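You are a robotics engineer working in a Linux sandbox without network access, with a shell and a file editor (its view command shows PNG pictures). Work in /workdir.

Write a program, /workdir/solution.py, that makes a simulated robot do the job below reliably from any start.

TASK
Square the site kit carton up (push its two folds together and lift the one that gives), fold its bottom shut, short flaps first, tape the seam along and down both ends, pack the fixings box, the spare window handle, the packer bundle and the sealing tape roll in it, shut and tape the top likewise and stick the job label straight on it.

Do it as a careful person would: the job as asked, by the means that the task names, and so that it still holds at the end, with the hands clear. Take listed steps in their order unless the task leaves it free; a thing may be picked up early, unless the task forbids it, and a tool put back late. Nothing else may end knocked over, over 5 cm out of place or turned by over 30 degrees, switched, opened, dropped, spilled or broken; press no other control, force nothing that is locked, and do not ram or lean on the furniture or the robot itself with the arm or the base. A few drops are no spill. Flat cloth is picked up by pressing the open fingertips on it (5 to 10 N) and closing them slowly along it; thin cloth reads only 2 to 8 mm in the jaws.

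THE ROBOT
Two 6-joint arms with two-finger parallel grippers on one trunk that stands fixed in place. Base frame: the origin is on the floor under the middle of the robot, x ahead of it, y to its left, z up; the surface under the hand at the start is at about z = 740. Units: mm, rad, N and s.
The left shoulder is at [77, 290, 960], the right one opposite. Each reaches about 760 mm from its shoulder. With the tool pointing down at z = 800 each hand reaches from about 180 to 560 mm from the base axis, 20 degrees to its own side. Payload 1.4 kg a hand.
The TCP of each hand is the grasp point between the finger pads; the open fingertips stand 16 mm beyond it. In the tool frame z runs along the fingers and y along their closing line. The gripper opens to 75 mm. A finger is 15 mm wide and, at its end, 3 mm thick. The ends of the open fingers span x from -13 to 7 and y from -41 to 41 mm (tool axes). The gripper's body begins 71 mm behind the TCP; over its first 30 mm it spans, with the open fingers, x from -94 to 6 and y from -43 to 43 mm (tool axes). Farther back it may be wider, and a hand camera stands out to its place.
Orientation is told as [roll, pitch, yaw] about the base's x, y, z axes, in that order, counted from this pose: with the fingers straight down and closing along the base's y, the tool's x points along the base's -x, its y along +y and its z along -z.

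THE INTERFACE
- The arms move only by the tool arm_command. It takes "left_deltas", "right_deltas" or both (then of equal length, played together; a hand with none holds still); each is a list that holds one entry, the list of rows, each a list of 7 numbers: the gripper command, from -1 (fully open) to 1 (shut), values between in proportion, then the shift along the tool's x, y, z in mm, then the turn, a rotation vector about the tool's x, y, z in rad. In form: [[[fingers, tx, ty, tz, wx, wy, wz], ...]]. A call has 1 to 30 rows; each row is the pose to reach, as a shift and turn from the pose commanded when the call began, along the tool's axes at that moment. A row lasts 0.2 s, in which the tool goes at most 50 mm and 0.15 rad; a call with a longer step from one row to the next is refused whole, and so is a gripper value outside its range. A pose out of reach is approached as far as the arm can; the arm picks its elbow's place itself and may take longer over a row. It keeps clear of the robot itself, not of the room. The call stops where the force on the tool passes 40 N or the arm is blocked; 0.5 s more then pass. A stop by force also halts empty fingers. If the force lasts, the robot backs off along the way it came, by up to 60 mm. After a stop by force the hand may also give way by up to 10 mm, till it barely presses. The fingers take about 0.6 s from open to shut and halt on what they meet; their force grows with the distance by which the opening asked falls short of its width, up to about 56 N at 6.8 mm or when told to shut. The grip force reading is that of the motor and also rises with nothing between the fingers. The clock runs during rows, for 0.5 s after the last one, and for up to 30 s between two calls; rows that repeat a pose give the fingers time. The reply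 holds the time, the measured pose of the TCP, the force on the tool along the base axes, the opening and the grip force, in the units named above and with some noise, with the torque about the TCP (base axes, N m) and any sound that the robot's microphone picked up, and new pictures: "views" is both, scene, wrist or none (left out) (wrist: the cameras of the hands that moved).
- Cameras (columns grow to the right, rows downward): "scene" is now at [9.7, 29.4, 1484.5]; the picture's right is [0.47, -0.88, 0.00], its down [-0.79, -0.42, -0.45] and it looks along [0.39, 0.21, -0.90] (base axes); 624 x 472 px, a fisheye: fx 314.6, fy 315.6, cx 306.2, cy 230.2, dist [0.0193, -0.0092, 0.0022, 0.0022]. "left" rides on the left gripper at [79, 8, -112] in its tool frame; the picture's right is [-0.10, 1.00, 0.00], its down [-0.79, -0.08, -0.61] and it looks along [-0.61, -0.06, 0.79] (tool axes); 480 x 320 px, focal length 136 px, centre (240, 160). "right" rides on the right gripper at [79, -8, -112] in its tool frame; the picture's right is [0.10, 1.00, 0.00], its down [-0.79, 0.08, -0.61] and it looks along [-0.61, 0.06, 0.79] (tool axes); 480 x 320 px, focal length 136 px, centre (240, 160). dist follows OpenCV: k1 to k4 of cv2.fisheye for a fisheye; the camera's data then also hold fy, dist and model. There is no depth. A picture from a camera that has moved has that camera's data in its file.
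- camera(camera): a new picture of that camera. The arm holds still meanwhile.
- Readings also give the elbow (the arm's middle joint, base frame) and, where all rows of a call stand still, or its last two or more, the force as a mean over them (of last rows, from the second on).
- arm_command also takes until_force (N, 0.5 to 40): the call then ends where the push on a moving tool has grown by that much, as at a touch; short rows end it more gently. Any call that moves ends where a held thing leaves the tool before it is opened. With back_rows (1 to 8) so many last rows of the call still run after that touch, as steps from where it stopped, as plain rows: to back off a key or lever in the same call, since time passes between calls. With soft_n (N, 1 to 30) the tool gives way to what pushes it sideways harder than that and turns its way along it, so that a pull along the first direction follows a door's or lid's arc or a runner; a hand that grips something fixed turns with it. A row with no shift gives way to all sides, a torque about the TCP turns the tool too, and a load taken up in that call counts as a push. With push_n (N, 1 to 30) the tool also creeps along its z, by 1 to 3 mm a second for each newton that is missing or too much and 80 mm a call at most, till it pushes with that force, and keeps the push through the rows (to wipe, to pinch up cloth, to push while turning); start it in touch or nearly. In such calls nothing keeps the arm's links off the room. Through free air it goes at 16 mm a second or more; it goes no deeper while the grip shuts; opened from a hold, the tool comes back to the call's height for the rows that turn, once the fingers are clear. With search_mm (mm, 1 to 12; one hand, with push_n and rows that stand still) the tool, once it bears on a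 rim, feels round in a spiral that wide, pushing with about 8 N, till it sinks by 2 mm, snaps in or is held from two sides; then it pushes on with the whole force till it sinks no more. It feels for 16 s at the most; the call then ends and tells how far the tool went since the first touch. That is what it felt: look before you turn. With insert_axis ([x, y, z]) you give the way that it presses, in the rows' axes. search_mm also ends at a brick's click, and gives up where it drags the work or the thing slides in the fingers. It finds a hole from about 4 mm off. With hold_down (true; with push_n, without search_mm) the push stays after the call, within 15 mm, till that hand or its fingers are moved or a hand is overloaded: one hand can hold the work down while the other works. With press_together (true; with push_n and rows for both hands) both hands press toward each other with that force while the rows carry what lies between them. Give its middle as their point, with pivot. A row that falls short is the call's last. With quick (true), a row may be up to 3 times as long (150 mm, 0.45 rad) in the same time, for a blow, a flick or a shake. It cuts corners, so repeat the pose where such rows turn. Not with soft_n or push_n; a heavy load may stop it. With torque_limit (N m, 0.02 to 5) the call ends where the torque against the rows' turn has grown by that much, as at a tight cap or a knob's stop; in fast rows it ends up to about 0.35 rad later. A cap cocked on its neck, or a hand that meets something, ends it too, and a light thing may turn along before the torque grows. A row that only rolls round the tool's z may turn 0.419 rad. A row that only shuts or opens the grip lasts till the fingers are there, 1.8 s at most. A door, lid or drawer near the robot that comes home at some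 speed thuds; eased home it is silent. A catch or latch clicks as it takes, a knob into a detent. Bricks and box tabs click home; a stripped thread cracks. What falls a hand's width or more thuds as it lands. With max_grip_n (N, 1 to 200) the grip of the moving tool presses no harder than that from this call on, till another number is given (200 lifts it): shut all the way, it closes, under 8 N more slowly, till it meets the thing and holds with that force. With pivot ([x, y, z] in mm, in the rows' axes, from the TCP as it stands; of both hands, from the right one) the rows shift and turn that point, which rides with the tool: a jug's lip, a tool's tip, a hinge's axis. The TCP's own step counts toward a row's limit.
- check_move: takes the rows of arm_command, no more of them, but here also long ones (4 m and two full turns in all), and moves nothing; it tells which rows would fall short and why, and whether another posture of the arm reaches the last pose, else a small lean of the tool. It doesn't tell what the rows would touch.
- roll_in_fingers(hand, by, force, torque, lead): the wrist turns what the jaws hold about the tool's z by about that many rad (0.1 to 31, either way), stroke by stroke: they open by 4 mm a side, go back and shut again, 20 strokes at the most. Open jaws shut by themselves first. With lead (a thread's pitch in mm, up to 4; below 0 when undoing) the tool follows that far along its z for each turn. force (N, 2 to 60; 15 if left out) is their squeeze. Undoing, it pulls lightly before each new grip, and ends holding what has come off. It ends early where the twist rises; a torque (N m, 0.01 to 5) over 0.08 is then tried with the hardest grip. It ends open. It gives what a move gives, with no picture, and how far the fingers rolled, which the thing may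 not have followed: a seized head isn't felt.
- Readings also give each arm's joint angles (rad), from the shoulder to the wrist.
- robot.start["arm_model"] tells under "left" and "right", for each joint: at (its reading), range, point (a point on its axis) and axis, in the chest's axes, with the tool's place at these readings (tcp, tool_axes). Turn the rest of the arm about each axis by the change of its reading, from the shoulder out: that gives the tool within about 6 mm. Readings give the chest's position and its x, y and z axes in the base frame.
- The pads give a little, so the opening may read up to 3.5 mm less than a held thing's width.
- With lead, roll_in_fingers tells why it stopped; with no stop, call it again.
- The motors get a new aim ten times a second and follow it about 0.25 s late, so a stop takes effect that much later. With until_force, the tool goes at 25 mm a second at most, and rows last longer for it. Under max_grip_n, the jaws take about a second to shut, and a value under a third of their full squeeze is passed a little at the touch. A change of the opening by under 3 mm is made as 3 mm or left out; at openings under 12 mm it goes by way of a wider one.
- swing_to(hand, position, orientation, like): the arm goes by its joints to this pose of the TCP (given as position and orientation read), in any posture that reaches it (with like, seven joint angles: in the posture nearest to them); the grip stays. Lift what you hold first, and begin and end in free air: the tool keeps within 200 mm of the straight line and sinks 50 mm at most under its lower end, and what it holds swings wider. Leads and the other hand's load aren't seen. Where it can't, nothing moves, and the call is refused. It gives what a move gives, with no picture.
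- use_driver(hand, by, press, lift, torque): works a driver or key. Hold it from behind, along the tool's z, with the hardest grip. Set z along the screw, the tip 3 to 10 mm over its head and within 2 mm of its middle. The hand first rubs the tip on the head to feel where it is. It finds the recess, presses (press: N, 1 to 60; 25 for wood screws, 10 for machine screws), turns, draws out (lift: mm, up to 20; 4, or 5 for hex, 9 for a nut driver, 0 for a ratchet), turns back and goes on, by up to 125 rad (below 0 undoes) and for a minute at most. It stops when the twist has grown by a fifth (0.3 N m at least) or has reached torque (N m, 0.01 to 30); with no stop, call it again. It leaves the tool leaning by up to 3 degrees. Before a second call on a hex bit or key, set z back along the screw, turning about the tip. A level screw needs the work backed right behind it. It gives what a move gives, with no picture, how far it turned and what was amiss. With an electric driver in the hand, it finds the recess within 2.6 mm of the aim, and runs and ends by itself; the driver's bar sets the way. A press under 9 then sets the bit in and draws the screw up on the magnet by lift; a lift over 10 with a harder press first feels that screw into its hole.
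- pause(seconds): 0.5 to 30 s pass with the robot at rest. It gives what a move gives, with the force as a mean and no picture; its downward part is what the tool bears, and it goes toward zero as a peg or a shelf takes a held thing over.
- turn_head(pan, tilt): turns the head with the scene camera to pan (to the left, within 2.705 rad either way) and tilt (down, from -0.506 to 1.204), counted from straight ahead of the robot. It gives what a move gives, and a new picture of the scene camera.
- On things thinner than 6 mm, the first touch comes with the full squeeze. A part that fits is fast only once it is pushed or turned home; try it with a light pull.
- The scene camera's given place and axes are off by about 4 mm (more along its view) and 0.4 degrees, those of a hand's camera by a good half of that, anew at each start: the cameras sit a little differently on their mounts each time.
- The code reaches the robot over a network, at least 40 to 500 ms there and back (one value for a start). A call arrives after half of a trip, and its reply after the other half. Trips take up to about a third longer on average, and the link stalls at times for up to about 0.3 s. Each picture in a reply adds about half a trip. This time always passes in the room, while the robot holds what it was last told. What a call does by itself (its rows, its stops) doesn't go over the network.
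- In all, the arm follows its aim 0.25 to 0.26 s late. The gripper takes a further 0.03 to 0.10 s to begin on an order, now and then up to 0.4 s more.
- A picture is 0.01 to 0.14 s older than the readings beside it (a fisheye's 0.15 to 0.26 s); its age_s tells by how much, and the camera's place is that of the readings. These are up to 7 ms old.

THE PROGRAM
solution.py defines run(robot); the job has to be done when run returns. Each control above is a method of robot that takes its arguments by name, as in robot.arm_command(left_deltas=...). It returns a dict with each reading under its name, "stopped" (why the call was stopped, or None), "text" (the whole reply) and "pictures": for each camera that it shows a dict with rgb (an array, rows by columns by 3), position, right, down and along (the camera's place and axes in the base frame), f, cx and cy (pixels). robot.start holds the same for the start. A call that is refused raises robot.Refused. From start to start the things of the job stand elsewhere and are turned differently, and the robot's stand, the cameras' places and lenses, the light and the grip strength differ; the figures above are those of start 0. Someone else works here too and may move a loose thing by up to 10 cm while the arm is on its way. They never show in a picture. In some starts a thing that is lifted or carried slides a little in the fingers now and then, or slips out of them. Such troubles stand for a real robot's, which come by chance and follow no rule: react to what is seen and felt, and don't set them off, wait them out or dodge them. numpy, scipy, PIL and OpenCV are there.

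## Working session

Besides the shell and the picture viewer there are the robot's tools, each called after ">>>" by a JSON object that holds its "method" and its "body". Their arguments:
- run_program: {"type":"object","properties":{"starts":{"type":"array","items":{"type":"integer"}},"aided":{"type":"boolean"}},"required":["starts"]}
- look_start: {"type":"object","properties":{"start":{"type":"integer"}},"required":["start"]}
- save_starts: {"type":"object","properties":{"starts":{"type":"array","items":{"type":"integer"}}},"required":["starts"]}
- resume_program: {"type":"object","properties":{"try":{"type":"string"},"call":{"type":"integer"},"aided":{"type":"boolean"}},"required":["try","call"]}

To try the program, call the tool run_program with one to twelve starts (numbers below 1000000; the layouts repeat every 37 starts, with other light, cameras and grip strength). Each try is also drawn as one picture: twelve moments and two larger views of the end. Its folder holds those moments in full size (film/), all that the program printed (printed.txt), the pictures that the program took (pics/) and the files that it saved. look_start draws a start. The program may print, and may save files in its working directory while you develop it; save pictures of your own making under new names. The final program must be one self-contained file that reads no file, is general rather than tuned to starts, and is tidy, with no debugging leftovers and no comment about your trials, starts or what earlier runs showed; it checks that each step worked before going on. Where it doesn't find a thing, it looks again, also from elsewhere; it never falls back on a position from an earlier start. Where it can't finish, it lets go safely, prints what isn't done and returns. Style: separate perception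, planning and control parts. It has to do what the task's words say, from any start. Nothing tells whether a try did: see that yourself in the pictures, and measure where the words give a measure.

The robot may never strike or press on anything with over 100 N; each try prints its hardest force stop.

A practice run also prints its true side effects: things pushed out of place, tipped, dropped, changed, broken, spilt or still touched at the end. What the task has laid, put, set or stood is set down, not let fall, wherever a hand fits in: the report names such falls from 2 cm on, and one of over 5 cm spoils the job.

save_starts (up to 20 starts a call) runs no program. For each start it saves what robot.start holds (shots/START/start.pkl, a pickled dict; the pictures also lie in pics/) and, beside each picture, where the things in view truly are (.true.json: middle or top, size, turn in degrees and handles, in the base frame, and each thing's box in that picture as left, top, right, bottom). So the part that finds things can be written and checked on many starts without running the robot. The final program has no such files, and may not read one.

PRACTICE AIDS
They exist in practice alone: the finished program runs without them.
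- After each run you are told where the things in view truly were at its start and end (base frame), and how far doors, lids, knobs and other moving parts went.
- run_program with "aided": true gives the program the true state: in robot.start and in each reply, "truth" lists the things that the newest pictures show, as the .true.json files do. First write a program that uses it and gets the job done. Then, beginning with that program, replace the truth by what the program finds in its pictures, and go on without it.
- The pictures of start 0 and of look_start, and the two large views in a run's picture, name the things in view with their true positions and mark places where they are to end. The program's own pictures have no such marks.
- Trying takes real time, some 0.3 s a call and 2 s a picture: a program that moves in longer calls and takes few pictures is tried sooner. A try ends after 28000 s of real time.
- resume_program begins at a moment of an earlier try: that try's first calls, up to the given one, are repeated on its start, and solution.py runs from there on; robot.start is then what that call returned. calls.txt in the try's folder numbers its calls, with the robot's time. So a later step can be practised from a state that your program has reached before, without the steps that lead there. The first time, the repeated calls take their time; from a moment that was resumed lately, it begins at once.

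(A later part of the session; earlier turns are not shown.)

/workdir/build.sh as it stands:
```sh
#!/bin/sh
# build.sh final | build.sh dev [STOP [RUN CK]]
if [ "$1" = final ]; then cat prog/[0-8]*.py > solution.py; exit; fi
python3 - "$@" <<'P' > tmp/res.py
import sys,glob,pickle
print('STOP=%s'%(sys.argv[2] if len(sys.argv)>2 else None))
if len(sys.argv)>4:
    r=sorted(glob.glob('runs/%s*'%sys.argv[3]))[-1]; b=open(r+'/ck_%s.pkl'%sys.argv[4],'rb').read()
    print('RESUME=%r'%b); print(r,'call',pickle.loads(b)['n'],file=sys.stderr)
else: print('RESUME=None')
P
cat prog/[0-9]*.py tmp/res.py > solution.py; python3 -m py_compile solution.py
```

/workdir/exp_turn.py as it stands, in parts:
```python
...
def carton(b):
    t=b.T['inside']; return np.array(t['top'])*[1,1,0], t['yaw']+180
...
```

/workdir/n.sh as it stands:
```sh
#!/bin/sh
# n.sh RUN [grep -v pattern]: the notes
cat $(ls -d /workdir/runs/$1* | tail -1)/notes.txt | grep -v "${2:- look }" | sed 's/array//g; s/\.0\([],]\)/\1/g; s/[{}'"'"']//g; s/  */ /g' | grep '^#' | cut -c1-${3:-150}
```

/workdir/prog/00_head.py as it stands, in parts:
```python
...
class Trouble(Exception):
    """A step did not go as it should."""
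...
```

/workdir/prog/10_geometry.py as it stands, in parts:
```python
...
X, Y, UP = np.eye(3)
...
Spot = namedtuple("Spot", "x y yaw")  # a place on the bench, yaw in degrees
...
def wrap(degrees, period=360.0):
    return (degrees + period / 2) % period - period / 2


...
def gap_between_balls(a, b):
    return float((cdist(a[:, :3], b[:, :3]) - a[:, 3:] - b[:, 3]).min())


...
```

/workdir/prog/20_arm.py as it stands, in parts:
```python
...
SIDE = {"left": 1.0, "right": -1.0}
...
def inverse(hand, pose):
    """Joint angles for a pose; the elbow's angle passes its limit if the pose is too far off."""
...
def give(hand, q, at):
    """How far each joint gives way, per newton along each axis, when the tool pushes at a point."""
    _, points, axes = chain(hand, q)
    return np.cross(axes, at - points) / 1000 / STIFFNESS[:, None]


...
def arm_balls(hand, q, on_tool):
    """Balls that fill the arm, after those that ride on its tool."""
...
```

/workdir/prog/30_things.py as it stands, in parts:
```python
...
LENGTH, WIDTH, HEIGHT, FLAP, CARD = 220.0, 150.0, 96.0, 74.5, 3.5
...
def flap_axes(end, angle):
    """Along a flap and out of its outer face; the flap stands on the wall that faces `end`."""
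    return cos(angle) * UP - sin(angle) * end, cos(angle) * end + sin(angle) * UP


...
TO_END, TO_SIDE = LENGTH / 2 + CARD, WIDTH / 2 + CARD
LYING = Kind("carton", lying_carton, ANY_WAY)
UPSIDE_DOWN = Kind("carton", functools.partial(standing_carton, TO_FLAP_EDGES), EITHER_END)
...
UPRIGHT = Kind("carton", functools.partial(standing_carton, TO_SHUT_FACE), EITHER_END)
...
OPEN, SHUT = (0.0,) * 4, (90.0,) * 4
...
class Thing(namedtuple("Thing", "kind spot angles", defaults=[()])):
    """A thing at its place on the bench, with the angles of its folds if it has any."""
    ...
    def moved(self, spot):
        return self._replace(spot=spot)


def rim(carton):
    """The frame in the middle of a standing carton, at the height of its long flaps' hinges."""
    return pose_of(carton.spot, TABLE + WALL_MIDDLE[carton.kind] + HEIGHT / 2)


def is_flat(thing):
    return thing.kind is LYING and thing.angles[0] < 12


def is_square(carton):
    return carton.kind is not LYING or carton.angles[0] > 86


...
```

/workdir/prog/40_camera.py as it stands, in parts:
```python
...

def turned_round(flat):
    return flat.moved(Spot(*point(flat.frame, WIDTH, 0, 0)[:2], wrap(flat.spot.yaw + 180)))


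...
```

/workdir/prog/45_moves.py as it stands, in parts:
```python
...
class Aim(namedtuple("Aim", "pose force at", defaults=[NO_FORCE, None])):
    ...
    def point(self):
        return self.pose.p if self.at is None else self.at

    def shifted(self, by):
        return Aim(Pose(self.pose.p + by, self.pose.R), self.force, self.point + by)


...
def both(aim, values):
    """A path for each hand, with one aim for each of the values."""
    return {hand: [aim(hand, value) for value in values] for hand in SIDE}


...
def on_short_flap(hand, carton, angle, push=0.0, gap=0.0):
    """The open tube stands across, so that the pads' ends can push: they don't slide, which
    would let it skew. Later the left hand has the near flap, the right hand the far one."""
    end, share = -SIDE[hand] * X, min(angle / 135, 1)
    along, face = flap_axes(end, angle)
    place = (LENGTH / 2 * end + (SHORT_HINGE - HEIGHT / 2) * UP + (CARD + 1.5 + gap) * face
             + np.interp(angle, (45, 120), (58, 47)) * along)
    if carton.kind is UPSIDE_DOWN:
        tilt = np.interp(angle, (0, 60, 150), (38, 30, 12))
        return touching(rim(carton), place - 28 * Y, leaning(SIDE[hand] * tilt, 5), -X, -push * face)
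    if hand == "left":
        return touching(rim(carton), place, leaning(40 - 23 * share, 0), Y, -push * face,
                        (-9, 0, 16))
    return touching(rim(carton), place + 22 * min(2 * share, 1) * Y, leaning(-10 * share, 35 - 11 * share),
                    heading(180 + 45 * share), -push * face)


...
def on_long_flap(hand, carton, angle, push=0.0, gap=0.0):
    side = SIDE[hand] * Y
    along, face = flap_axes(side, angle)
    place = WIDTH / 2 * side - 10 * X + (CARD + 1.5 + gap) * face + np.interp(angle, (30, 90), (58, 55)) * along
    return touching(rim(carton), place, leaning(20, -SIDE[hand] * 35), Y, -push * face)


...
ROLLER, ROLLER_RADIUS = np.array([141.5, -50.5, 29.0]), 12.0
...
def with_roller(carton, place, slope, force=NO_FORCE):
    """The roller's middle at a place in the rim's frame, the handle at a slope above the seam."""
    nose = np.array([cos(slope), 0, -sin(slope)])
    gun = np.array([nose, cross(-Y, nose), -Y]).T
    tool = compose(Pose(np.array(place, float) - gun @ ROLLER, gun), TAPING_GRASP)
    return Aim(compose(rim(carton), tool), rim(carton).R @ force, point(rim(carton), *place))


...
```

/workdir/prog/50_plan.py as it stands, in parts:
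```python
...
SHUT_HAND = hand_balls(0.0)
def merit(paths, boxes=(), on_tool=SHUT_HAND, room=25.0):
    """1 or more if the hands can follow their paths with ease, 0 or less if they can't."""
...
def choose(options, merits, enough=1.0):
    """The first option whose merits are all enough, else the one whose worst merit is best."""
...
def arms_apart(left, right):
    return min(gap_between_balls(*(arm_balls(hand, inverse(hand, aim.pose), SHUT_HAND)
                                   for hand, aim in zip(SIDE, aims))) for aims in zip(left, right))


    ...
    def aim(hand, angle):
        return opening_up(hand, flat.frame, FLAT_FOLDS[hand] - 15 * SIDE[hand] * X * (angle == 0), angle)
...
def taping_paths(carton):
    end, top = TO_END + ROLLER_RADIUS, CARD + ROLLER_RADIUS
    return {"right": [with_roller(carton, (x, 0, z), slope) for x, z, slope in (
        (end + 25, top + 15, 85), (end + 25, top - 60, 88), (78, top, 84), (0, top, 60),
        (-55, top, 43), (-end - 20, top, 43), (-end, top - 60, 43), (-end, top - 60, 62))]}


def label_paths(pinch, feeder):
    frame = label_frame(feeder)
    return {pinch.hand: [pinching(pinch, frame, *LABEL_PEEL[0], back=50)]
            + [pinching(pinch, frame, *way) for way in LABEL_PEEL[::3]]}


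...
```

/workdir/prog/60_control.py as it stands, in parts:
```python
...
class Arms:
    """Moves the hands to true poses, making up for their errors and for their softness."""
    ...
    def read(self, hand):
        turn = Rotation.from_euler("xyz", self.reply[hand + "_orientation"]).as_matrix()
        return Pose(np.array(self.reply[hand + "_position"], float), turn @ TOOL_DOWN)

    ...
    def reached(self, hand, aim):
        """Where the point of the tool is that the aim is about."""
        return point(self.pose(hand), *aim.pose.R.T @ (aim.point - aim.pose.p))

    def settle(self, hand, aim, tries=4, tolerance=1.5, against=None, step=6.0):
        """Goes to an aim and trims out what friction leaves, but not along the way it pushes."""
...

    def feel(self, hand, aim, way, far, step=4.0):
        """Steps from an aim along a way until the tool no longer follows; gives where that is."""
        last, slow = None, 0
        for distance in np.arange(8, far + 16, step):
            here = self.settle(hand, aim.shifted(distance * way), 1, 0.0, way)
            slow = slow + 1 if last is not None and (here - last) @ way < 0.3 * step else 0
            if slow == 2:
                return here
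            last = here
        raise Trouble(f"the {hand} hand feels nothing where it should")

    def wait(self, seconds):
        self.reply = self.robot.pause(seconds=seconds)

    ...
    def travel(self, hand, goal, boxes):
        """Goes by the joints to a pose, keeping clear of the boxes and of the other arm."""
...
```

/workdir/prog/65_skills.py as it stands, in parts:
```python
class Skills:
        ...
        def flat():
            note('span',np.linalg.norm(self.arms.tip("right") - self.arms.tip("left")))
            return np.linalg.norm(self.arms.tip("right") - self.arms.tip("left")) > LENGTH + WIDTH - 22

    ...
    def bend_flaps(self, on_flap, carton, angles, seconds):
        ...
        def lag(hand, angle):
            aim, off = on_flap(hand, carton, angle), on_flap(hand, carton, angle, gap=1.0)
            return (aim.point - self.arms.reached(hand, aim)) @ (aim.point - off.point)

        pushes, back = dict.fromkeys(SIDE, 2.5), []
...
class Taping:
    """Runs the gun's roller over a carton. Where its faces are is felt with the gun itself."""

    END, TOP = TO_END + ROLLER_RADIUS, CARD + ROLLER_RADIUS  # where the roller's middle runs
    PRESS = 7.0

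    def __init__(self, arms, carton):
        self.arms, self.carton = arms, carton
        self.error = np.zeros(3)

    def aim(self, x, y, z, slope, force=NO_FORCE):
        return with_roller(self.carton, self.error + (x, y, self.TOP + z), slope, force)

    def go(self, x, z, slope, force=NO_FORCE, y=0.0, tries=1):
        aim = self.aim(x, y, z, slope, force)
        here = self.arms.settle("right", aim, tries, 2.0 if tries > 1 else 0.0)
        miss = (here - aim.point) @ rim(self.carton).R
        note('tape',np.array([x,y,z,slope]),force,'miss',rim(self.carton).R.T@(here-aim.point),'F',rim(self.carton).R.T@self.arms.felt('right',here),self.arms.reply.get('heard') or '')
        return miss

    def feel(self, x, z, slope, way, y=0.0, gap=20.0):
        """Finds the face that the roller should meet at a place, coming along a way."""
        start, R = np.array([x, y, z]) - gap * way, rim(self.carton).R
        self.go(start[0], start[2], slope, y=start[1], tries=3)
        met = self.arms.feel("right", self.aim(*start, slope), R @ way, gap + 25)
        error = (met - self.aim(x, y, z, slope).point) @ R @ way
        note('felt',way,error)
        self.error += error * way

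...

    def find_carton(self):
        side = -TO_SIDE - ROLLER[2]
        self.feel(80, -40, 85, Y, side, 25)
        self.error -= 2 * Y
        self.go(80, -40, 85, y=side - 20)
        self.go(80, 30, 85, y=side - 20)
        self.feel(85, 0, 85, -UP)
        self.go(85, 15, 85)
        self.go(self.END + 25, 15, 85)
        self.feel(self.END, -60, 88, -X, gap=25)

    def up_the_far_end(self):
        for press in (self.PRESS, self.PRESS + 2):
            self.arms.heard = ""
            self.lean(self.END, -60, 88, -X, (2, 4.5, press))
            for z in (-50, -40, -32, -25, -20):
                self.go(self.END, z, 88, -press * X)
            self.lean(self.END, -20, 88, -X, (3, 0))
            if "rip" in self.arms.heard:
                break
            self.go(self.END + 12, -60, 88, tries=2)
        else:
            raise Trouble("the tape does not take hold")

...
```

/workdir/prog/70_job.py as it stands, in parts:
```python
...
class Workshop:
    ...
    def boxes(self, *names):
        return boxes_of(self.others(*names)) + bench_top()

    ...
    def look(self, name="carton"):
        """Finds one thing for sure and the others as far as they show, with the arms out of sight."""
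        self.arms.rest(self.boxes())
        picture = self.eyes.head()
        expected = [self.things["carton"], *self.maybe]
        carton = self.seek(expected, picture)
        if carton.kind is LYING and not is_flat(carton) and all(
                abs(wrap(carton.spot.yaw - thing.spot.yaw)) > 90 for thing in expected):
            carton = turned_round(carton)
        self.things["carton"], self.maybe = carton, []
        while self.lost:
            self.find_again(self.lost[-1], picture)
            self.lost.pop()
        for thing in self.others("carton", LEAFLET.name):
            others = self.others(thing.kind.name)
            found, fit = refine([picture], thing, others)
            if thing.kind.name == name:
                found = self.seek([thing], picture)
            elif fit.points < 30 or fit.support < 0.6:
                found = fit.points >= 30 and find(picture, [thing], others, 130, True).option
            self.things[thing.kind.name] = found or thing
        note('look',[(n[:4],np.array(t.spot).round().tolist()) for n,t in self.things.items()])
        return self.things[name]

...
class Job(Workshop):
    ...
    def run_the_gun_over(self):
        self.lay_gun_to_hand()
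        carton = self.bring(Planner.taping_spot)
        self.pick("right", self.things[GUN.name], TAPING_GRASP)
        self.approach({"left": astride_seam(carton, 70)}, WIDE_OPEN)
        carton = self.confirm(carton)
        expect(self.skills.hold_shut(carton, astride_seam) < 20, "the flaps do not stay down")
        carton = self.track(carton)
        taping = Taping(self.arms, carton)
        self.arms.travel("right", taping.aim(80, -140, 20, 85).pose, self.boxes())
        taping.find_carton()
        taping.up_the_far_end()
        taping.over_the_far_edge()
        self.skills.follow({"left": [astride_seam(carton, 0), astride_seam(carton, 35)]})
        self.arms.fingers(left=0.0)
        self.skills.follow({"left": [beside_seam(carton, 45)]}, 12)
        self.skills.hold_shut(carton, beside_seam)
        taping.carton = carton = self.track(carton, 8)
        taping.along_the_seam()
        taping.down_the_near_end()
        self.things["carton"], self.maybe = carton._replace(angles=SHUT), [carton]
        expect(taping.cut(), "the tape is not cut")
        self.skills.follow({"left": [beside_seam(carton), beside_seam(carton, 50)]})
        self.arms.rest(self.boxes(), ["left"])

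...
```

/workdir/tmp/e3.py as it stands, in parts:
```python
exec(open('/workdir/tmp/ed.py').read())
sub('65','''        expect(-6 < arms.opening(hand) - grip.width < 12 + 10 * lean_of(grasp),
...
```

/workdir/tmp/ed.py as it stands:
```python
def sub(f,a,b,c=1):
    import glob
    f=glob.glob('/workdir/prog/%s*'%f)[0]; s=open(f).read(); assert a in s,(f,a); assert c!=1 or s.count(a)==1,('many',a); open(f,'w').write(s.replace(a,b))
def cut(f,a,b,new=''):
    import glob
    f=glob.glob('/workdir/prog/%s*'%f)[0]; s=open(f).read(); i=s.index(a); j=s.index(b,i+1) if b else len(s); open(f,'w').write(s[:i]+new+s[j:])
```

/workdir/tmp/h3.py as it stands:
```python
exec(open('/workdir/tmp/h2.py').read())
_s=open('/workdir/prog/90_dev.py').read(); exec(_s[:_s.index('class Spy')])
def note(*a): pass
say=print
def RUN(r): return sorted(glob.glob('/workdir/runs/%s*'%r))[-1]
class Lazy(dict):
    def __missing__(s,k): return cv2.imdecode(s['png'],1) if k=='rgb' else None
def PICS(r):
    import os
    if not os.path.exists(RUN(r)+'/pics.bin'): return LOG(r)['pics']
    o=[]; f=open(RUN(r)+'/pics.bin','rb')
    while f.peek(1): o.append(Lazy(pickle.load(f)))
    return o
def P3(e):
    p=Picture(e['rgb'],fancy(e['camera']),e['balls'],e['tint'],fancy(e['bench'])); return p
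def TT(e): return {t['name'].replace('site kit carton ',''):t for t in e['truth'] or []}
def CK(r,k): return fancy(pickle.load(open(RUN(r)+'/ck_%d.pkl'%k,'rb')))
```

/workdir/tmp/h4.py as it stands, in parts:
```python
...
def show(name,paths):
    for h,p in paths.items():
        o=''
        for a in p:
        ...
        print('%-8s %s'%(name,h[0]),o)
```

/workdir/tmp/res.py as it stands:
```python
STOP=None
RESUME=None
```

```bash
cd /workdir; ./n.sh 080_start251 "find (fix|win|pack|seal|tape|label)|scores|look" 130 | awk -F'[# ]' '$2>=329' | head -24; cat > tmp/t1.py <<'E'
exec(open('/workdir/tmp/h4.py').read())
for s in [(383,-150,-16.7),(435,-40,-19),(420,-70,-17),(350,-168,-18),(390,-100,-14),(360,-160,-30),(380,-140,-24)]:
    c=Thing(UPSIDE_DOWN,Spot(*s),SHUT); top_=CARD+ROLLER_RADIUS
    print(s)
    for sl in (85,75,65):
        show('lat %d'%sl,{'right':[with_roller(c,(x,y,top_+z),sl) for x,y,z in ((80,-140,20),(80,-132,-40),(80,-107,-40),(80,-127,30),(85,0,20))]})
    show('tape',taping_paths(c))
E
python3 tmp/t1.py; sed -n '/^def inverse/,/^def give/p' prog/20_arm.py
```

```text
#329 TROUBLE the right hand feels nothing where it should
#342 set 21.80 [-14.8 1.1 -1.3]
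#346 find carton 0 [ 381.2 -148.9 -16.5] [88. 88. 54.2 52.9] 1.00 0.90 209 0
#346 look [(leaf, [827, -247, 0]), (cart, [381, -149, -16]), (labe, [600, -53, 19]), (fixi, [321, 343, 5]), (wind, [461, 353, 2]),
#347 taped 0.19 0.00 [88. 88. 54.2 52.9]
#348 find carton 0 [ 381.2 -148.9 -16.4] [88. 88. 54.3 52.7] 1.00 0.89 209 0
#348 find tape gun 0 [ 421.5 -647.1 15.7] [] 1.00 0.72 115 0
#348 look [(leaf, [827, -247, 0]), (cart, [381, -149, -16]), (labe, [600, -53, 19]), (fixi, [321, 343, 5]), (wind, [461, 354, 2]),
#349 find carton 0 [ 381.2 -148.9 -16.5] [88. 88. 54.5 52.7] 1.00 0.89 210 0
#349 look [(leaf, [827, -247, 0]), (cart, [381, -149, -16]), (labe, [600, -53, 19]), (fixi, [321, 343, 5]), (wind, [461, 353, 2]),
#352 confirm tape gun right [ 3.3 -1.6 1.2] 0.76 140
#359 grip tape gun 21.80 [ 1. -0.7 0. ]
#364 confirm carton [ 2.1 -0.3 0.2] [88. 88. 54.4 52.6] 0.92 100
#366 follow left: [-5, 5, -5]
#367 find carton 0 [ 383.3 -149.3 -16. ] [90. 90. 90. 90.] 1.00 0.85 59 -1
#367 slid [ 2.1 -0.4 0.5]
#372 tape [ 80. -132.5 -40. 85. ] [0. 0. 0.] miss [95.7 -4.9 -0.9] F [-0.4 -0.3 -0.2] 
#376 felt [0. 1. 0.] -1.12
#377 tape [ 80. -127.5 -40. 85. ] [0. 0. 0.] miss [34.5 14.5 -1.1] F [ 0.1 -0.6 0.5] 
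#378 tape [ 80. -127.5 30. 85. ] [0. 0. 0.] miss [147.4 0.9 21. ] F [-0.5 -0.7 0.3] 
#381 tape [85. 0. 20. 85.] [0. 0. 0.] miss [-14. 14.2 -0.9] F [-0. 0.5 -2.3] 
#391 felt [-0. -0. -1.] 13.48
#392 tape [85. 0. 15. 85.] [0. 0. 0.] miss [-8.3 -0.8 -1.1] F [-0. -0.5 -1.8] 
#394 tape [150.5 0. 15. 85. ] [0. 0. 0.] miss [-1.9 -3.2 2.7] F [-0.1 0.2 -1.8] 
(383, -150, -16.7)
lat 85   r  -69/4+ -30/4+  -3/4+ -62/4+  33
lat 75   r  -48/4+ -13/4+  18/4+ -38/4+  39
lat 65   r  -36/4+ -16/6-  20 -22/4+  46
tape     r   31  29  34  65  42  48  22  42
(435, -40, -19)
lat 85   r   32  33  38  34  58
lat 75   r   37  39  45  40  68
lat 65   r   43  46  53  47  79
tape     r   28  49  60  94  62  64  43  60
(420, -70, -17)
lat 85   r   25  26  30  27  49
lat 75   r   28  29  34  30  58
lat 65   r   31  33  40  34  68
tape     r   33  42  51  87  54  55  32  51
(350, -168, -18)
lat 85   r  -81/4+ -47/4+ -25/4+ -76/4+  31
lat 75   r  -70/4+ -38/4+ -12/4+ -63/4+  36
lat 65   r  -66/4+ -56/6- -18/6- -58/4+  42
tape     r   28  27  31  64  29  43  25  28
(390, -100, -14)
lat 85   r  -28/4+  10/4+  23 -17/4+  40
lat 75   r   -1/4+  22  25  11/4+  47
lat 65   r   20  22  26  22  56
tape     r   36  35  41  79  47  49  24  44
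(360, -160, -30)
lat 85   r  -24/4+  11/4+  23 -10/4+  47
lat 75   r  -10/4+  22  25   6/4+  57
lat 65   r    0/4+  21  28  22  70
tape     r   41  39  48  69  48  53  33  44
(380, -140, -24)
lat 85   r  -18/4+  17/4+  24  -6/4+  44
lat 75   r    1/4+  22  26  16/4+  53
lat 65   r   18/4+  22  28  23  64
tape     r   39  37  45  73  47  53  28  43
def inverse(hand, pose):
    """Joint angles for a pose; the elbow's angle passes its limit if the pose is too far off."""
    x, z = pose.R[:, 0], pose.R[:, 2]
    wrist = pose.p - pose.R @ WRIST_TO_TCP - shoulder(hand)
    swing = math.atan2(wrist[1], wrist[0])
    out = np.array([math.cos(swing), math.sin(swing), 0.0])
    aside = math.asin(max(-1.0, min(1.0, z[1] * out[0] - z[0] * out[1])))
    pitch = math.atan2(-z[2], z @ out)
    if pitch < -2:
        pitch += 2 * math.pi
    r = math.hypot(wrist[0], wrist[1]) - 20.0 - WRIST_LINK * math.cos(pitch)
    h = wrist[2] + WRIST_LINK * math.sin(pitch)
    a, b = UPPER_ARM, math.hypot(FOREARM, ELBOW_OFFSET)
    d = min(max(math.hypot(r, h), 20.0), a + b - 0.01)
    lift = math.atan2(r, h) - math.acos((a * a + d * d - b * b) / (2 * a * d))
    elbow = (math.pi - math.acos((a * a + b * b - d * d) / (2 * a * b))
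             + math.atan2(ELBOW_OFFSET, FOREARM))
    flex = pitch - (lift + elbow - math.pi / 2)
    elbow -= max(0.0, math.hypot(r, h) - d) / 200
    unrolled = -math.sin(pitch) * out - math.cos(pitch) * UP
    roll = math.atan2(cross(unrolled, x) @ z, unrolled @ x)
    s = SIDE[hand]
    return np.array([-s * swing, lift, elbow, flex, math.pi / 2 + s * aside, -s * roll])


def chain(hand, q):
    """The tool's pose, and a point on and the direction of each joint's axis."""
    s = SIDE[hand]
    out = np.array([math.cos(q[0]), -s * math.sin(q[0]), 0.0])
    across = np.array([-out[1], out[0], 0.0])

    def way(pitch):
        return math.cos(pitch) * out - math.sin(pitch) * UP

    fore = q[1] + q[2] - math.pi / 2
    pitch, aside, roll = fore + q[3], s * (q[4] - math.pi / 2), -s * q[5]
    root = shoulder(hand) + 20.0 * out
    elbow = root + UPPER_ARM * way(q[1] - math.pi / 2)
    flexor = elbow + FOREARM * way(fore) + ELBOW_OFFSET * way(fore - math.pi / 2)
    wrist = flexor + WRIST_LINK * way(pitch)
    z = math.cos(aside) * way(pitch) + math.sin(aside) * across
    unrolled = way(pitch + math.pi / 2)
    x = math.cos(roll) * unrolled + math.sin(roll) * cross(z, unrolled)
    R = np.array([x, cross(z, x), z]).T
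    points = np.array([shoulder(hand), root, elbow, flexor, wrist, wrist])
    axes = np.array([-s * UP, across, across, across, -s * unrolled, -s * z])
    return Pose(wrist + R @ WRIST_TO_TCP, R), points, axes


def resting(hand):
    return Pose(np.array([130.0, 570.0 * SIDE[hand], 1010.0]), about_z(75 * SIDE[hand]) @ TOOL_DOWN)


def forward(hand, q):
    return chain(hand, q)[0]


def joint_margin(q):
    return float(np.minimum(q - LIMITS[:, 0], LIMITS[:, 1] - q).min())


def within_limits(q):
    return np.clip(q, LIMITS[:, 0] + 0.015, LIMITS[:, 1] - 0.015)


def reachable(hand, pose):
    """The pose itself, or a near one that keeps inside the joints' limits."""
    q = inverse(hand, pose)
    return pose if joint_margin(q) > 0.01 else forward(hand, within_limits(q))


def give(hand, q, at):
```

```bash
cd /workdir; for r in runs/07[57]_* runs/080_*; do r=${r#runs/}; [ -f runs/$r/notes.txt ] && echo $r $(./n.sh $r | grep " felt " | awk '{print $NF}' | tr '\n' ' '); done; cat tmp/pl.out | cut -c1-190 | grep -E "FAIL|LEFT|!!|\(0\.[0-6]"; wc -l tmp/pl.out
```

```text
075_start148 1.33 4.09 1.74 3.14
075_start150
075_start157 5.52 10.84 0.81 8.24 1.25 10.49 0.65 9.65 -0.52 12.67 0.34 9.18
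075_start171 1.76 12.94 -0.41 4.58
077_start185 -5.18 8.64 -1.05 1.55 -3.85 13.01 0.41 -2.83 10.14 0.47 -6.10 13.47 0.01 3.20
077_start186 4.62 2.62 -0.87 -1.95 10.86 9.51 -3.37 2.29
077_start187 -2.66 6.64 3.53 3.57
077_start192 7.29 6.15 6.11 9.69
077_start193
077_start196
077_start202
077_start207
077_start208 4.65 10.35 1.84 4.21
077_start211 -4.61 9.45 -0.01 1.47 -4.83 11.20 1.47 -8.11
077_start216
077_start218
080_start227 5.22 7.44 1.98
080_start229 7.14 5.16 -6.33
080_start230
080_start233 4.22 7.72 -3.84
080_start235 2.84 7.01 -5.47
080_start237 6.23 10.48 -16.11
080_start239 -2.28 3.84 -5.16
080_start244
080_start251 -1.12 13.48 0.95
080_start253
080_start255 1.78 6.74 -3.57
080_start256 -3.35 9.55 3.44
 8 fr265 F 401,-276,-67 f(15/0) w(15/0) p(18/18) s(0/0) !!0.5 drag 360,-150,-90(3.7 [(34, 1.0), (10, -1.0)]) up 375,   0,-80(0.5 30/30) T >F360,-160,-19(7.1) !!0.5 t 1 4 2 4
11 fr363 F 516,-266,-66 f(30/0) w(0/0) p(0/0) s(15/0) drag 480,-200,-90(2.8 [(45, 1.0), (10, -1.0)]) up 437, -20,-80(2.2 52/16) T >F422,-100,-19(5.8) !!0.5 t 1 0 0 4
13 fr367 F 474, -98,-60 f(15/0) w(19/12) p(0/0) drag 480, -75,-80(1.7 [(10, 1.0), (10, -1.0)]) up 441, -20,-80(1.8 52/16) T >F426,  20,-24(5.2) !!0.5 t 1 0 0 4
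15 fr367 F 524,-206,-98 f(30/0) w(12/12) p(0/0) s(0/0) drag 500,-175,-90(3.0 [(34, 1.0), (10, -1.0)]) up 441, -20,-80(2.5 52/16) T >F426,   0,-24(5.2) !!0.5 t 1 0 0 4
17 tmp/pl.out
```

```bash
cd /workdir; ./n.sh 080_start237 "find (fix|win|pack|seal|tape|label)|scores|look" 130 | awk -F'[# ]' '$2>=505' | head -34; cat > tmp/t1.py <<'E'
exec(open('/workdir/tmp/h4.py').read())
for s in [(383,-150,-16.7),(350,-168,-18),(390,-100,-14),(360,-160,-30),(422,-100,-19)]:
    c=Thing(UPSIDE_DOWN,Spot(*s),SHUT); top_=CARD+ROLLER_RADIUS
    print(s)
    for x,sl in ((80,50),(80,43),(20,43),(-40,43),(-80,43)):
        show('%d %d'%(x,sl),{'right':[with_roller(c,(x,y,top_+z),sl) for y,z in ((-132,25),(-132,-40),(-107,-40))]})
E
python3 tmp/t1.py
```

```text
#505 follow left: [-5, -2, 5], right: [-4, 2, 0]
#505 spread -4.19
#506 follow left: [-2, -3, 8], right: [-2, 2, -1]
#506 spread -4.38
#507 follow left: [-1, -3, 8], right: [-2, 3, 2]
#507 spread -4.92
#508 follow left: [-3, -2, 6], right: [-2, 2, 2]
#509 follow left: [3, -2, 3], right: [3, -0, -0]
#513 find carton 0 [ 421. -102.7 -18.8] [88. 88. 51.4 49.3] 1.00 0.99 182 0
#513 find carton 0 [ 420.4 -102.5 -18.8] [88. 88. 51.2 49.1] 1.00 0.98 182 0
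#513 look [(leaf, [831, -245, -6]), (cart, [420, -102, -19]), (tape, [438, -656, 32]), (labe, [720, 71, 6]), (fixi, [431, 386, 7])
#516 confirm tape gun right [10.7 2.1 1.6] 0.95 132
#524 grip tape gun 22.00 [ 0.6 0.8 -3.1]
#530 confirm carton [ 8.1 -3.3 -0.4] [88. 88. 51.2 49. ] 0.96 111
#532 follow left: [-7, 4, -7]
#533 find carton 0 [ 427.9 -105.1 -19. ] [90. 90. 90. 90.] 1.00 0.84 50 -1
#533 slid [ 7.5 -2.7 -0.2]
#538 tape [ 80. -132.5 -40. 85. ] [0. 0. 0.] miss [-0.2 1.9 -1.6] F [-0.5 -1.7 1.4] 
#547 felt [0. 1. 0.] 6.23
#548 tape [ 80. -127.5 -40. 85. ] [0. 0. 0.] miss [-3.2 -2. 3.4] F [-0.1 0.1 -1.2] 
#549 tape [ 80. -127.5 30. 85. ] [0. 0. 0.] miss [ 0.7 -0.5 2.2] F [-0.3 0.2 -1.7] 
#552 tape [85. 0. 20. 85.] [0. 0. 0.] miss [-0. -0.3 2.4] F [-0.1 -0.4 -1.1] 
#560 felt [-0. -0. -1.] 10.48
#561 tape [85. 0. 15. 85.] [0. 0. 0.] miss [-5.2 -1.7 -7.8] F [-0.4 -1.4 -0.4] 
#562 tape [150.5 0. 15. 85. ] [0. 0. 0.] miss [-3.8 0.8 7.7] F [ 0.1 0.5 -3.2] 
#566 tape [150.5 0. -60. 88. ] [0. 0. 0.] miss [-0.7 -0.9 2.1] F [-0.1 -0.2 -0.4] 
#569 felt [-1. -0. -0.] -16.11
#570 tape [125.5 0. -60. 88. ] [-2. -0. -0.] miss [-19.8 -0.6 6.9] F [-0.9 0.3 -1.6] 
#571 tape [125.5 0. -60. 88. ] [-4.5 -0. -0. ] miss [-21.9 0.4 4.2] F [-3.3 0.3 -1.9] 
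#572 tape [125.5 0. -60. 88. ] [-7. -0. -0.] miss [-25. 1.2 2.4] F [-5.6 0.6 -2.9] rip
#573 tape [125.5 0. -50. 88. ] [-7. -0. -0.] miss [-24.7 1.4 -3.7] F [-5.7 0.3 -3.1] 
#574 tape [125.5 0. -40. 88. ] [-7. -0. -0.] miss [-25.9 0.8 -3.9] F [-5.8 0.1 -3. ] rip
#576 tape [125.5 0. -32. 88. ] [-7. -0. -0.] miss [-25.8 0.5 -1.8] F [-5.8 -0.2 -2.5] 
#577 tape [125.5 0. -25. 88. ] [-7. -0. -0.] miss [-25.7 0.3 -0.2] F [-5.8 -0.1 -2.8] rip
(383, -150, -16.7)
80 50    r  -44/6- -44/6-  17/6-
80 43    r  -66/6- -66/6-  12/6-
20 43    r  -98/6+ -98/6+ -16/6-
-40 43   r  -108/4+ -81/4+ -102/6+
-80 43   r  -122/4+ -94/4+ -103/4+
(350, -168, -18)
80 50    r  -103/6- -103/6- -53/6-
80 43    r  -84/6+ -84/6+ -81/6-
20 43    r  -99/4+ -71/4+ -77/6+
-40 43   r  -116/4+ -87/4+ -94/4+
-80 43   r  -115/4+ -86/4+ -92/4+
(390, -100, -14)
80 50    r   21  21  30
80 43    r   20  20  32
20 43    r   19/5-  19/5-  37
-40 43   r   17/5-  17/5-  14/2-
-80 43   r  -105/4+ -82/4+  -4/2-
(360, -160, -30)
80 50    r   19/5-  19/5-  34
80 43    r   17/5-  17/5-  36
20 43    r  -69/6- -69/6-   2/2-
-40 43   r  -108/4+ -82/4+  15/2-
-80 43   r  -89/4+ -62/4+  14/5+
(422, -100, -19)
80 50    r   33  33  43
80 43    r   36  36  44
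20 43    r   43  36  34
-40 43   r   34  18/2-  25
-80 43   r   20   0/2-  12/2-
```

```bash
cd /workdir; for r in runs/07[57]_* runs/080_*; do r=${r#runs/}; [ -f runs/$r/notes.txt ] && ./n.sh $r | grep -E "felt \[-1|tape \[125.5 0. -25|felt \[ ?1\. |tape \[-125.5 0. -40|felt \[-0. -0. -1|tape \[ ?(89|88)\.5" | sed -E 's/.*felt \[-1.*\] /far /; s/.*felt \[-0.*\] /| top /; s/.*felt \[.*\] /near /; s/.*miss (\[[^]]*\]).*/\1/' | tr '\n' ' ' | sed "s/^/${r:9} /; s/$/\n/"; done | cut -c1-260; cat tmp/pl.out | cut -c1-190 | grep -E "FAIL|LEFT"; wc -l tmp/pl.out; grep -o "up [^T]*" tmp/pl.out | awk -F'[()]' '{print $2}' | tr '\n' ';'
```

```text
148 | top 4.09 far 1.74 [-8.3 -1.2 -0.5] near 3.14 [4.8 1.5 3.4] 
157 | top 10.84 far 0.81 [-7.9 -1.6 -1.8] near 8.24 [11.7 2.2 4.5] | top 10.49 far 0.65 [-9.5 -0.5 -0.7] near 9.65 [4. 2.7 3.1] | top 12.67 far 0.34 [-9.9 -0.7 -1.6] near 9.18 [4.1 3.9 3.5] 
171 | top 12.94 far -0.41 [-8.9 -0.9 -1.4] near 4.58 [11. -1.5 0. ] 
185 | top 8.64 far -1.05 [-8.4 -1.9 -1.7] near 1.55 [11.1 0.5 5. ] | top 13.01 far 0.41 [-9. -0.8 -1.5] | top 10.14 far 0.47 [-9.4 -0.3 -2.5] | top 13.47 far 0.01 [-8.4 0.1 -2.7] near 3.20 [3.8 4.9 4.1] 
186 | top 2.62 far -0.87 [-9.8 -0.8 -0.3] near -1.95 [11.3 -0.7 0.1] | top 9.51 far -3.37 [-9. -0.3 1.4] near 2.29 [11.3 -0.6 -1.2] 
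187 | top 6.64 far 3.53 [-9. -2.3 -0.4] near 3.57 [10.9 2.2 4.5] 
192 | top 6.15 far 6.11 [-9. -0.9 -1.7] near 9.69 [5.6 2.5 3.6] 
208 | top 10.35 far 1.84 [-7.2 -1. -1.4] near 4.21 [11.9 0.9 5.1] 
211 | top 9.45 far -0.01 [-7.4 -0.8 -3.1] near 1.47 [10.2 1.6 5.6] | top 11.20 far 1.47 [-9.6 -1.9 -3.3] near -8.11 [3.3 1.8 1.8] 
227 | top 7.44 far 1.98 [-9.9 -0.6 -1.7] 
229 | top 5.16 far -6.33 [-9.4 -0.9 1.4] 
233 | top 7.72 far -3.84 [-7.8 -3.1 0.8] 
235 | top 7.01 far -5.47 [-9.9 -0. 0.8] 
237 | top 10.48 far -16.11 [-25.7 0.3 -0.2] 
239 | top 3.84 far -5.16 [-8.3 -2.5 -1.1] 
251 | top 13.48 far 0.95 [-9.8 0.3 1.5] 
255 | top 6.74 far -3.57 [-8.6 -0.4 1.5] 
256 | top 9.55 far 3.44 [-7.7 -2.3 -2.3] 
37 tmp/pl.out
1.5 52/16;1.4 52/24;2.0 52/24;1.2 52/16;2.4 52/24;1.3 52/30;2.6 52/24;1.9 52/24;0.5 30/30;1.1 42/24;1.9 52/16;2.2 52/16;1.9 52/24;1.8 52/16;1.3 42/30;2.5 52/16;1.9 52/24;1.3 52/8;1.0 52/24;1.8 52/30;1.3 42/24;1.7 52/24;1.9 52/24;2.1 52/24;1.5 52/16;2.1 52/24;1.3 52/30;1.1 52/24;1.8 52/30;1.3 52/30;2.1 52/16;0.5 30/30;1.8 52/16;2.2 52/16;2.4 52/24;1.6 52/24;2.1 52/24;
```

```bash
cd /workdir; cat > tmp/e.py <<'E'
exec(open('/workdir/tmp/ed.py').read())
cut('60','    def feel(self','    def wait','''    def feel(self, hand, aim, way, far, step=4.0):
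        """Steps from an aim along a way until the tool, once under way, no longer follows.
        Gives where that is."""
        last, gains = self.reached(hand, aim), []
        for distance in np.arange(8, far + 20, step):
            here = self.settle(hand, aim.shifted(distance * way), 1, 0.0, way)
            gains.append((here - last) @ way / step)
            if max(gains[-2:]) < 0.3 and max(gains) > 0.6:
                return here
            last = here
        raise Trouble(f"the {hand} hand feels nothing where it should")

''')
cut('65','    def find_carton','        self.feel(85, 0, 85, -UP)','''    def find_carton(self, boxes):
        slope, side = slope_at_side(self.carton), -TO_SIDE - ROLLER[2]
        self.arms.travel("right", (self.aim(80, side - 30, 20, slope) if slope else self.aim(85, 0, 45, 85)).pose, boxes)
        if slope:
            self.feel(80, -40, slope, Y, side, 25)
            self.error -= 2 * Y
            self.go(80, -40, slope, y=side - 20)
            self.go(80, 30, slope, y=side - 20)
''')
sub('70','''        self.arms.travel("right", taping.aim(80, -140, 20, 85).pose, self.boxes())
        taping.find_carton()
''','''        taping.find_carton(self.boxes())
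''')
sub('65','''            for z in (-50, -40, -32, -25, -20):
                self.go(self.END, z, 88, -press * X)
''','''            for z in (-50, -40, -32, -25, -20):
                miss = self.go(self.END, z, 88, -press * X)
            self.error[0] += miss[0] + self.YIELD * press
''')
sub('65','''    PRESS = 7.0
''','''    PRESS = 7.0
    YIELD = 1.25  # how far the roller reads to be past a wall, in mm for each newton of the push
''')
sub('50','''def label_paths(''','''def slope_at_side(carton):
    """The slope at which the gun can be set against the carton's right side, or None."""
    def merits(slope):
        yield merit({"right": [with_roller(carton, (80, -TO_SIDE - ROLLER[2] - gap, z), slope)
                               for gap, z in ((30, 45), (25, -25), (0, -25))]}) - 0.5

    return choose((85, 75, 65, 50), merits, 0.5).option


def label_paths(''')
sub('40','''def turned_round(flat):
    return flat.moved(Spot(*point(flat.frame, WIDTH, 0, 0)[:2], wrap(flat.spot.yaw + 180)))''','''def turned_round(lying):
    """The lying carton with its ends swapped. If it is flat, its other half lies underneath."""
    return lying.moved(Spot(*point(lying.frame, WIDTH * is_flat(lying), 0, 0)[:2], wrap(lying.spot.yaw + 180)))''')
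sub('70','if carton.kind is LYING and not is_flat(carton) and all(','if carton.kind is LYING and all(')
sub('70','''            carton = turned_round(carton)
''','''            carton = turned_round(carton)._replace(angles=carton.angles)
''')
sub('70','turned_round(carton)._replace(angles=carton.angles)','turned_round(carton)')
E
python3 tmp/e.py; ./build.sh dev >/dev/null; grep -n -B1 -A3 "^def is_flat\|^def is_square" prog/*.py | cut -d- -f3-;  grep -n -A22 "^def lying" prog/30*.py | cut -d- -f2-; cat > tmp/t1.py <<'E'
exec(open('/workdir/tmp/h4.py').read())
for s in [(383,-150,-16.7),(350,-168,-18),(390,-100,-14),(360,-160,-30),(422,-100,-19),(435,-40,-19)]:
    c=Thing(UPSIDE_DOWN,Spot(*s),SHUT); print(s,slope_at_side(c))
E
python3 tmp/t1.py
```

```text
prog/30_things.py:127:def is_flat(thing):
    return thing.kind is LYING and thing.angles[0] < 12


prog/30_things.py:131:def is_square(carton):
    return carton.kind is not LYING or carton.angles[0] > 86


40:def lying_carton(angle):
    outward = np.array([(-1, 0, -1), (-1, 0, 1), (1, 0, -1), (1, 0, 1)]) * [sin(angle), 0, 1] * CARD
    return [Solid("warm", np.array([fold + (0, end * (HEIGHT / 2 + FLAP), 0)
                                    for fold in folds(angle) + outward for end in (-1, 1)]))]


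def flap_axes(end, angle):
    """Along a flap and out of its outer face; the flap stands on the wall that faces `end`."""
    return cos(angle) * UP - sin(angle) * end, cos(angle) * end + sin(angle) * UP


def standing_carton(middle, *angles):
    """Walls with their middle at that height; flaps on the +x, -x, +y and -y wall."""
    solids = [cuboid("warm", (-TO_END, TO_END), (-TO_SIDE, TO_SIDE), (0, middle + HEIGHT / 2))]
    for facing, angle in zip((0, 180, 90, 270), angles):
        end, across = heading(facing), heading(facing + 90)
        out, up, wide = ((LENGTH / 2, SHORT_HINGE, WIDTH / 2 - 2) if facing % 180 == 0
                         else (WIDTH / 2, HEIGHT / 2, LENGTH / 2))
        along, face = flap_axes(end, angle)
        hinge = out * end + (middle + up) * UP
        solids.append(Solid("warm", hinge + (CORNERS + (1, 0, 1))
                            @ np.array([FLAP / 2 * along, wide * across, CARD / 2 * face])))
    return solids
(383, -150, -16.7) None
(350, -168, -18) None
(390, -100, -14) 65
(360, -160, -30) 50
(422, -100, -19) 75
(435, -40, -19) 85
```

```bash
cd /workdir; cat > tmp/e.py <<'E'
exec(open('/workdir/tmp/ed.py').read())
sub('70','if carton.kind is LYING and all(','if carton.kind is LYING and (is_flat(carton) or is_square(carton)) and all(')
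E
python3 tmp/e.py; ./build.sh dev >/dev/null; cat > tmp/t1.py <<'E'
exec(open('/workdir/tmp/h4.py').read())
for s in [(383,-150,-16.7),(350,-168,-18),(390,-100,-14),(360,-160,-30),(422,-100,-19),(435,-40,-19),(400,-20,-20),(426,20,-24),(380,0,-20),(420,40,-14),(420,-40,-10),(420,-40,-28)]:
    c=Thing(UPRIGHT,Spot(*s),OPEN); o=[]
    for a in (0,70,110,125,142):
        P=both(lambda hand,angle:on_short_flap(hand,c,angle,6.0),[a]); A=Arms.__new__(Arms)
        G=[arm_balls(h,inverse(h,P[h][0].pose)+give(h,inverse(h,P[h][0].pose),P[h][0].point)@P[h][0].force,SHUT_HAND) for h in SIDE]
        o.append('%3.0f/%3.0f'%(arms_apart(P['left'],P['right']),gap_between_balls(*G)))
    P=both(lambda hand,angle:on_long_flap(hand,c,angle),[90])
    print(s,*o,'long %.0f'%arms_apart(P['left'],P['right']))
E
python3 tmp/t1.py; ./n.sh 077_start185 | grep -B14 -A3 "other arm" | cut -c1-140 | head -40
```

```text
(383, -150, -16.7)  77/ 72  31/ 17  15/ 37  20/ 55  33/ 74 long 34
(350, -168, -18)  69/ 66  31/ 16  15/ 36  20/ 54  33/ 79 long 34
(390, -100, -14)  95/ 88  31/ 17  15/ 36  20/ 54  33/ 70 long 34
(360, -160, -30) 130/125  31/ 19  15/ 39  20/ 56  33/ 79 long 34
(422, -100, -19) 115/108  31/ 18  15/ 38  20/ 55  33/ 68 long 34
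(435, -40, -19) 142/128  31/ 19  15/ 39  20/ 56  33/ 68 long 34
(400, -20, -20) 166/129  31/ 19  15/ 39  20/ 57  33/ 76 long 34
(426, 20, -24) 173/126  31/ 19  15/ 42  20/ 61  33/ 80 long 34
(380, 0, -20) 173/130  31/ 19  15/ 40  20/ 57  33/ 79 long 34
(420, 40, -14) 152/128  31/ 18  15/ 41  20/ 56  33/ 68 long 34
(420, -40, -10) 103/ 91  31/ 18  15/ 37  20/ 47  33/ 59 long 34
(420, -40, -28) 173/128  31/ 21  15/ 41  20/ 59  33/ 78 long 34
#617 follow left: [-1, 2, 1], right: [-2, -7, 2]
#618 bend 129.88 [5.5 3.7] [-0.2 0.7]
#619 follow left: [6, -2, 6], right: [4, 1, 9]
#619 bend 142.00 [5.4 3.8] [8.9 3.5]
#620 follow left: [6, -3, 6], right: [5, 2, 9]
#620 bend 142.00 [6.7 4.3] [8.7 2.6]
#621 follow left: [5, -3, 6], right: [5, 1, 8]
#622 bend 142.00 [8. 4.7] [8.3 2. ]
#623 follow left: [5, -2, 5], right: [6, 1, 7]
#623 bend 142.00 [9.1 5. ] [7.3 0.6]
#624 follow left: [4, -2, 5], right: [6, 1, 7]
#624 bend 142.00 [10. 5.1] [7.1 0.4]
#625 follow left: [4, -2, 5], right: [6, 1, 7]
#626 bend 142.00 [10. 5.1] [7. 0.3]
#628 short left [row 14 (row 14: the arm would meet the other arm; short by 4.0 mm and 0.017 rad)]
#628 follow left: [32, -12, -74], right: [-23, 24, -78]
#628 == 12 fold the top short flaps cpu 1.24 clock 1452.20
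#629 short left [row 1 (row 1: the arm would meet the other arm; short by 29.0 mm and 0.105 rad)]
#629 TROUBLE the left hand falls short: row 1 (row 1: the arm would meet the other arm; short by 29.0 mm and 0.105 rad)
#630 short right [row 1 (row 1: the arm would meet the other arm; short by 7.0 mm and 0.035 rad)]
#636 find carton 0 [403.6 -14.6 -20.8] [85. 85. 0.8 -0. ] 1.00 0.15 162 0
#636 find carton 0 [404.8 -14.7 -20.9] [-0.8 -3.3 0.6 0.1] 1.00 0.19 154 0
#636 find carton 130 [453.6 20.9 -64.7] [85. 85. 0. -1.] 0.8446596 0.94 152 0
```

```bash
cd /workdir; cat > tmp/t1.py <<'E'
exec(open('/workdir/tmp/h4.py').read())
for kind,s in [(UPRIGHT,(403,-14,-20.8)),(UPSIDE_DOWN,(405,-20,-90))]:
  c=Thing(kind,Spot(*s),OPEN)
  for k in (0,0.6,0.9):
    o=[]
    for a in (40,55,70,80,90,100,110,120,132):
        P={h:[on_short_flap(h,c,a,gap=18).shifted(-k*18*rim(c).R@flap_axes(-SIDE[h]*X,a)[0])] for h in SIDE}
        o.append('%3.0f'%arms_apart(P['left'],P['right']))
    print(k,*o)
  o=[]
  for a in (40,55,70,80,90,100,110,120,132):
        P=both(lambda hand,angle:on_short_flap(hand,c,angle,5.0),[a])
        G=[arm_balls(h,inverse(h,P[h][0].pose)+give(h,inverse(h,P[h][0].pose),P[h][0].point)@P[h][0].force,SHUT_HAND) for h in SIDE]
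        o.append('%3.0f'%gap_between_balls(*G))
  print('fwd',*o)
E
python3 tmp/t1.py; grep -l "other arm" runs/07*/notes.txt
```

```text
0 105  71  43  28  17   8   3   1  -0
0.6 119  89  64  50  38  29  23  20  16
0.9 126  98  74  60  49  40  33  29  24
fwd  48  29  22  20  22  27  36  46  59
0 174 147 127 116 109 102  95  91  86
0.6 188 165 147 138 131 124 115 109 102
0.9 195 174 157 148 142 134 126 119 110
fwd 130 119 118 122 121 123 127 133 138
runs/077_start185/notes.txt
runs/077_start192/notes.txt
```

```bash
cd /workdir; cat > tmp/e.py <<'E'
exec(open('/workdir/tmp/ed.py').read())
sub('45','''             + np.interp(angle, (45, 120), (58, 47)) * along)''','''             + (np.interp(angle, (45, 120), (58, 47)) - gap * np.interp(angle, (40, 90), (0, 0.8))) * along)''')
sub('65','''            aim, off = on_flap(hand, carton, angle), on_flap(hand, carton, angle, gap=1.0)
            return (aim.point - self.arms.reached(hand, aim)) @ (aim.point - off.point)
''','''            aim = on_flap(hand, carton, angle, push=1.0)
            return (aim.point - self.arms.reached(hand, aim)) @ aim.force
''')
E
python3 tmp/e.py; ./build.sh dev
```

```text
(no output)
```

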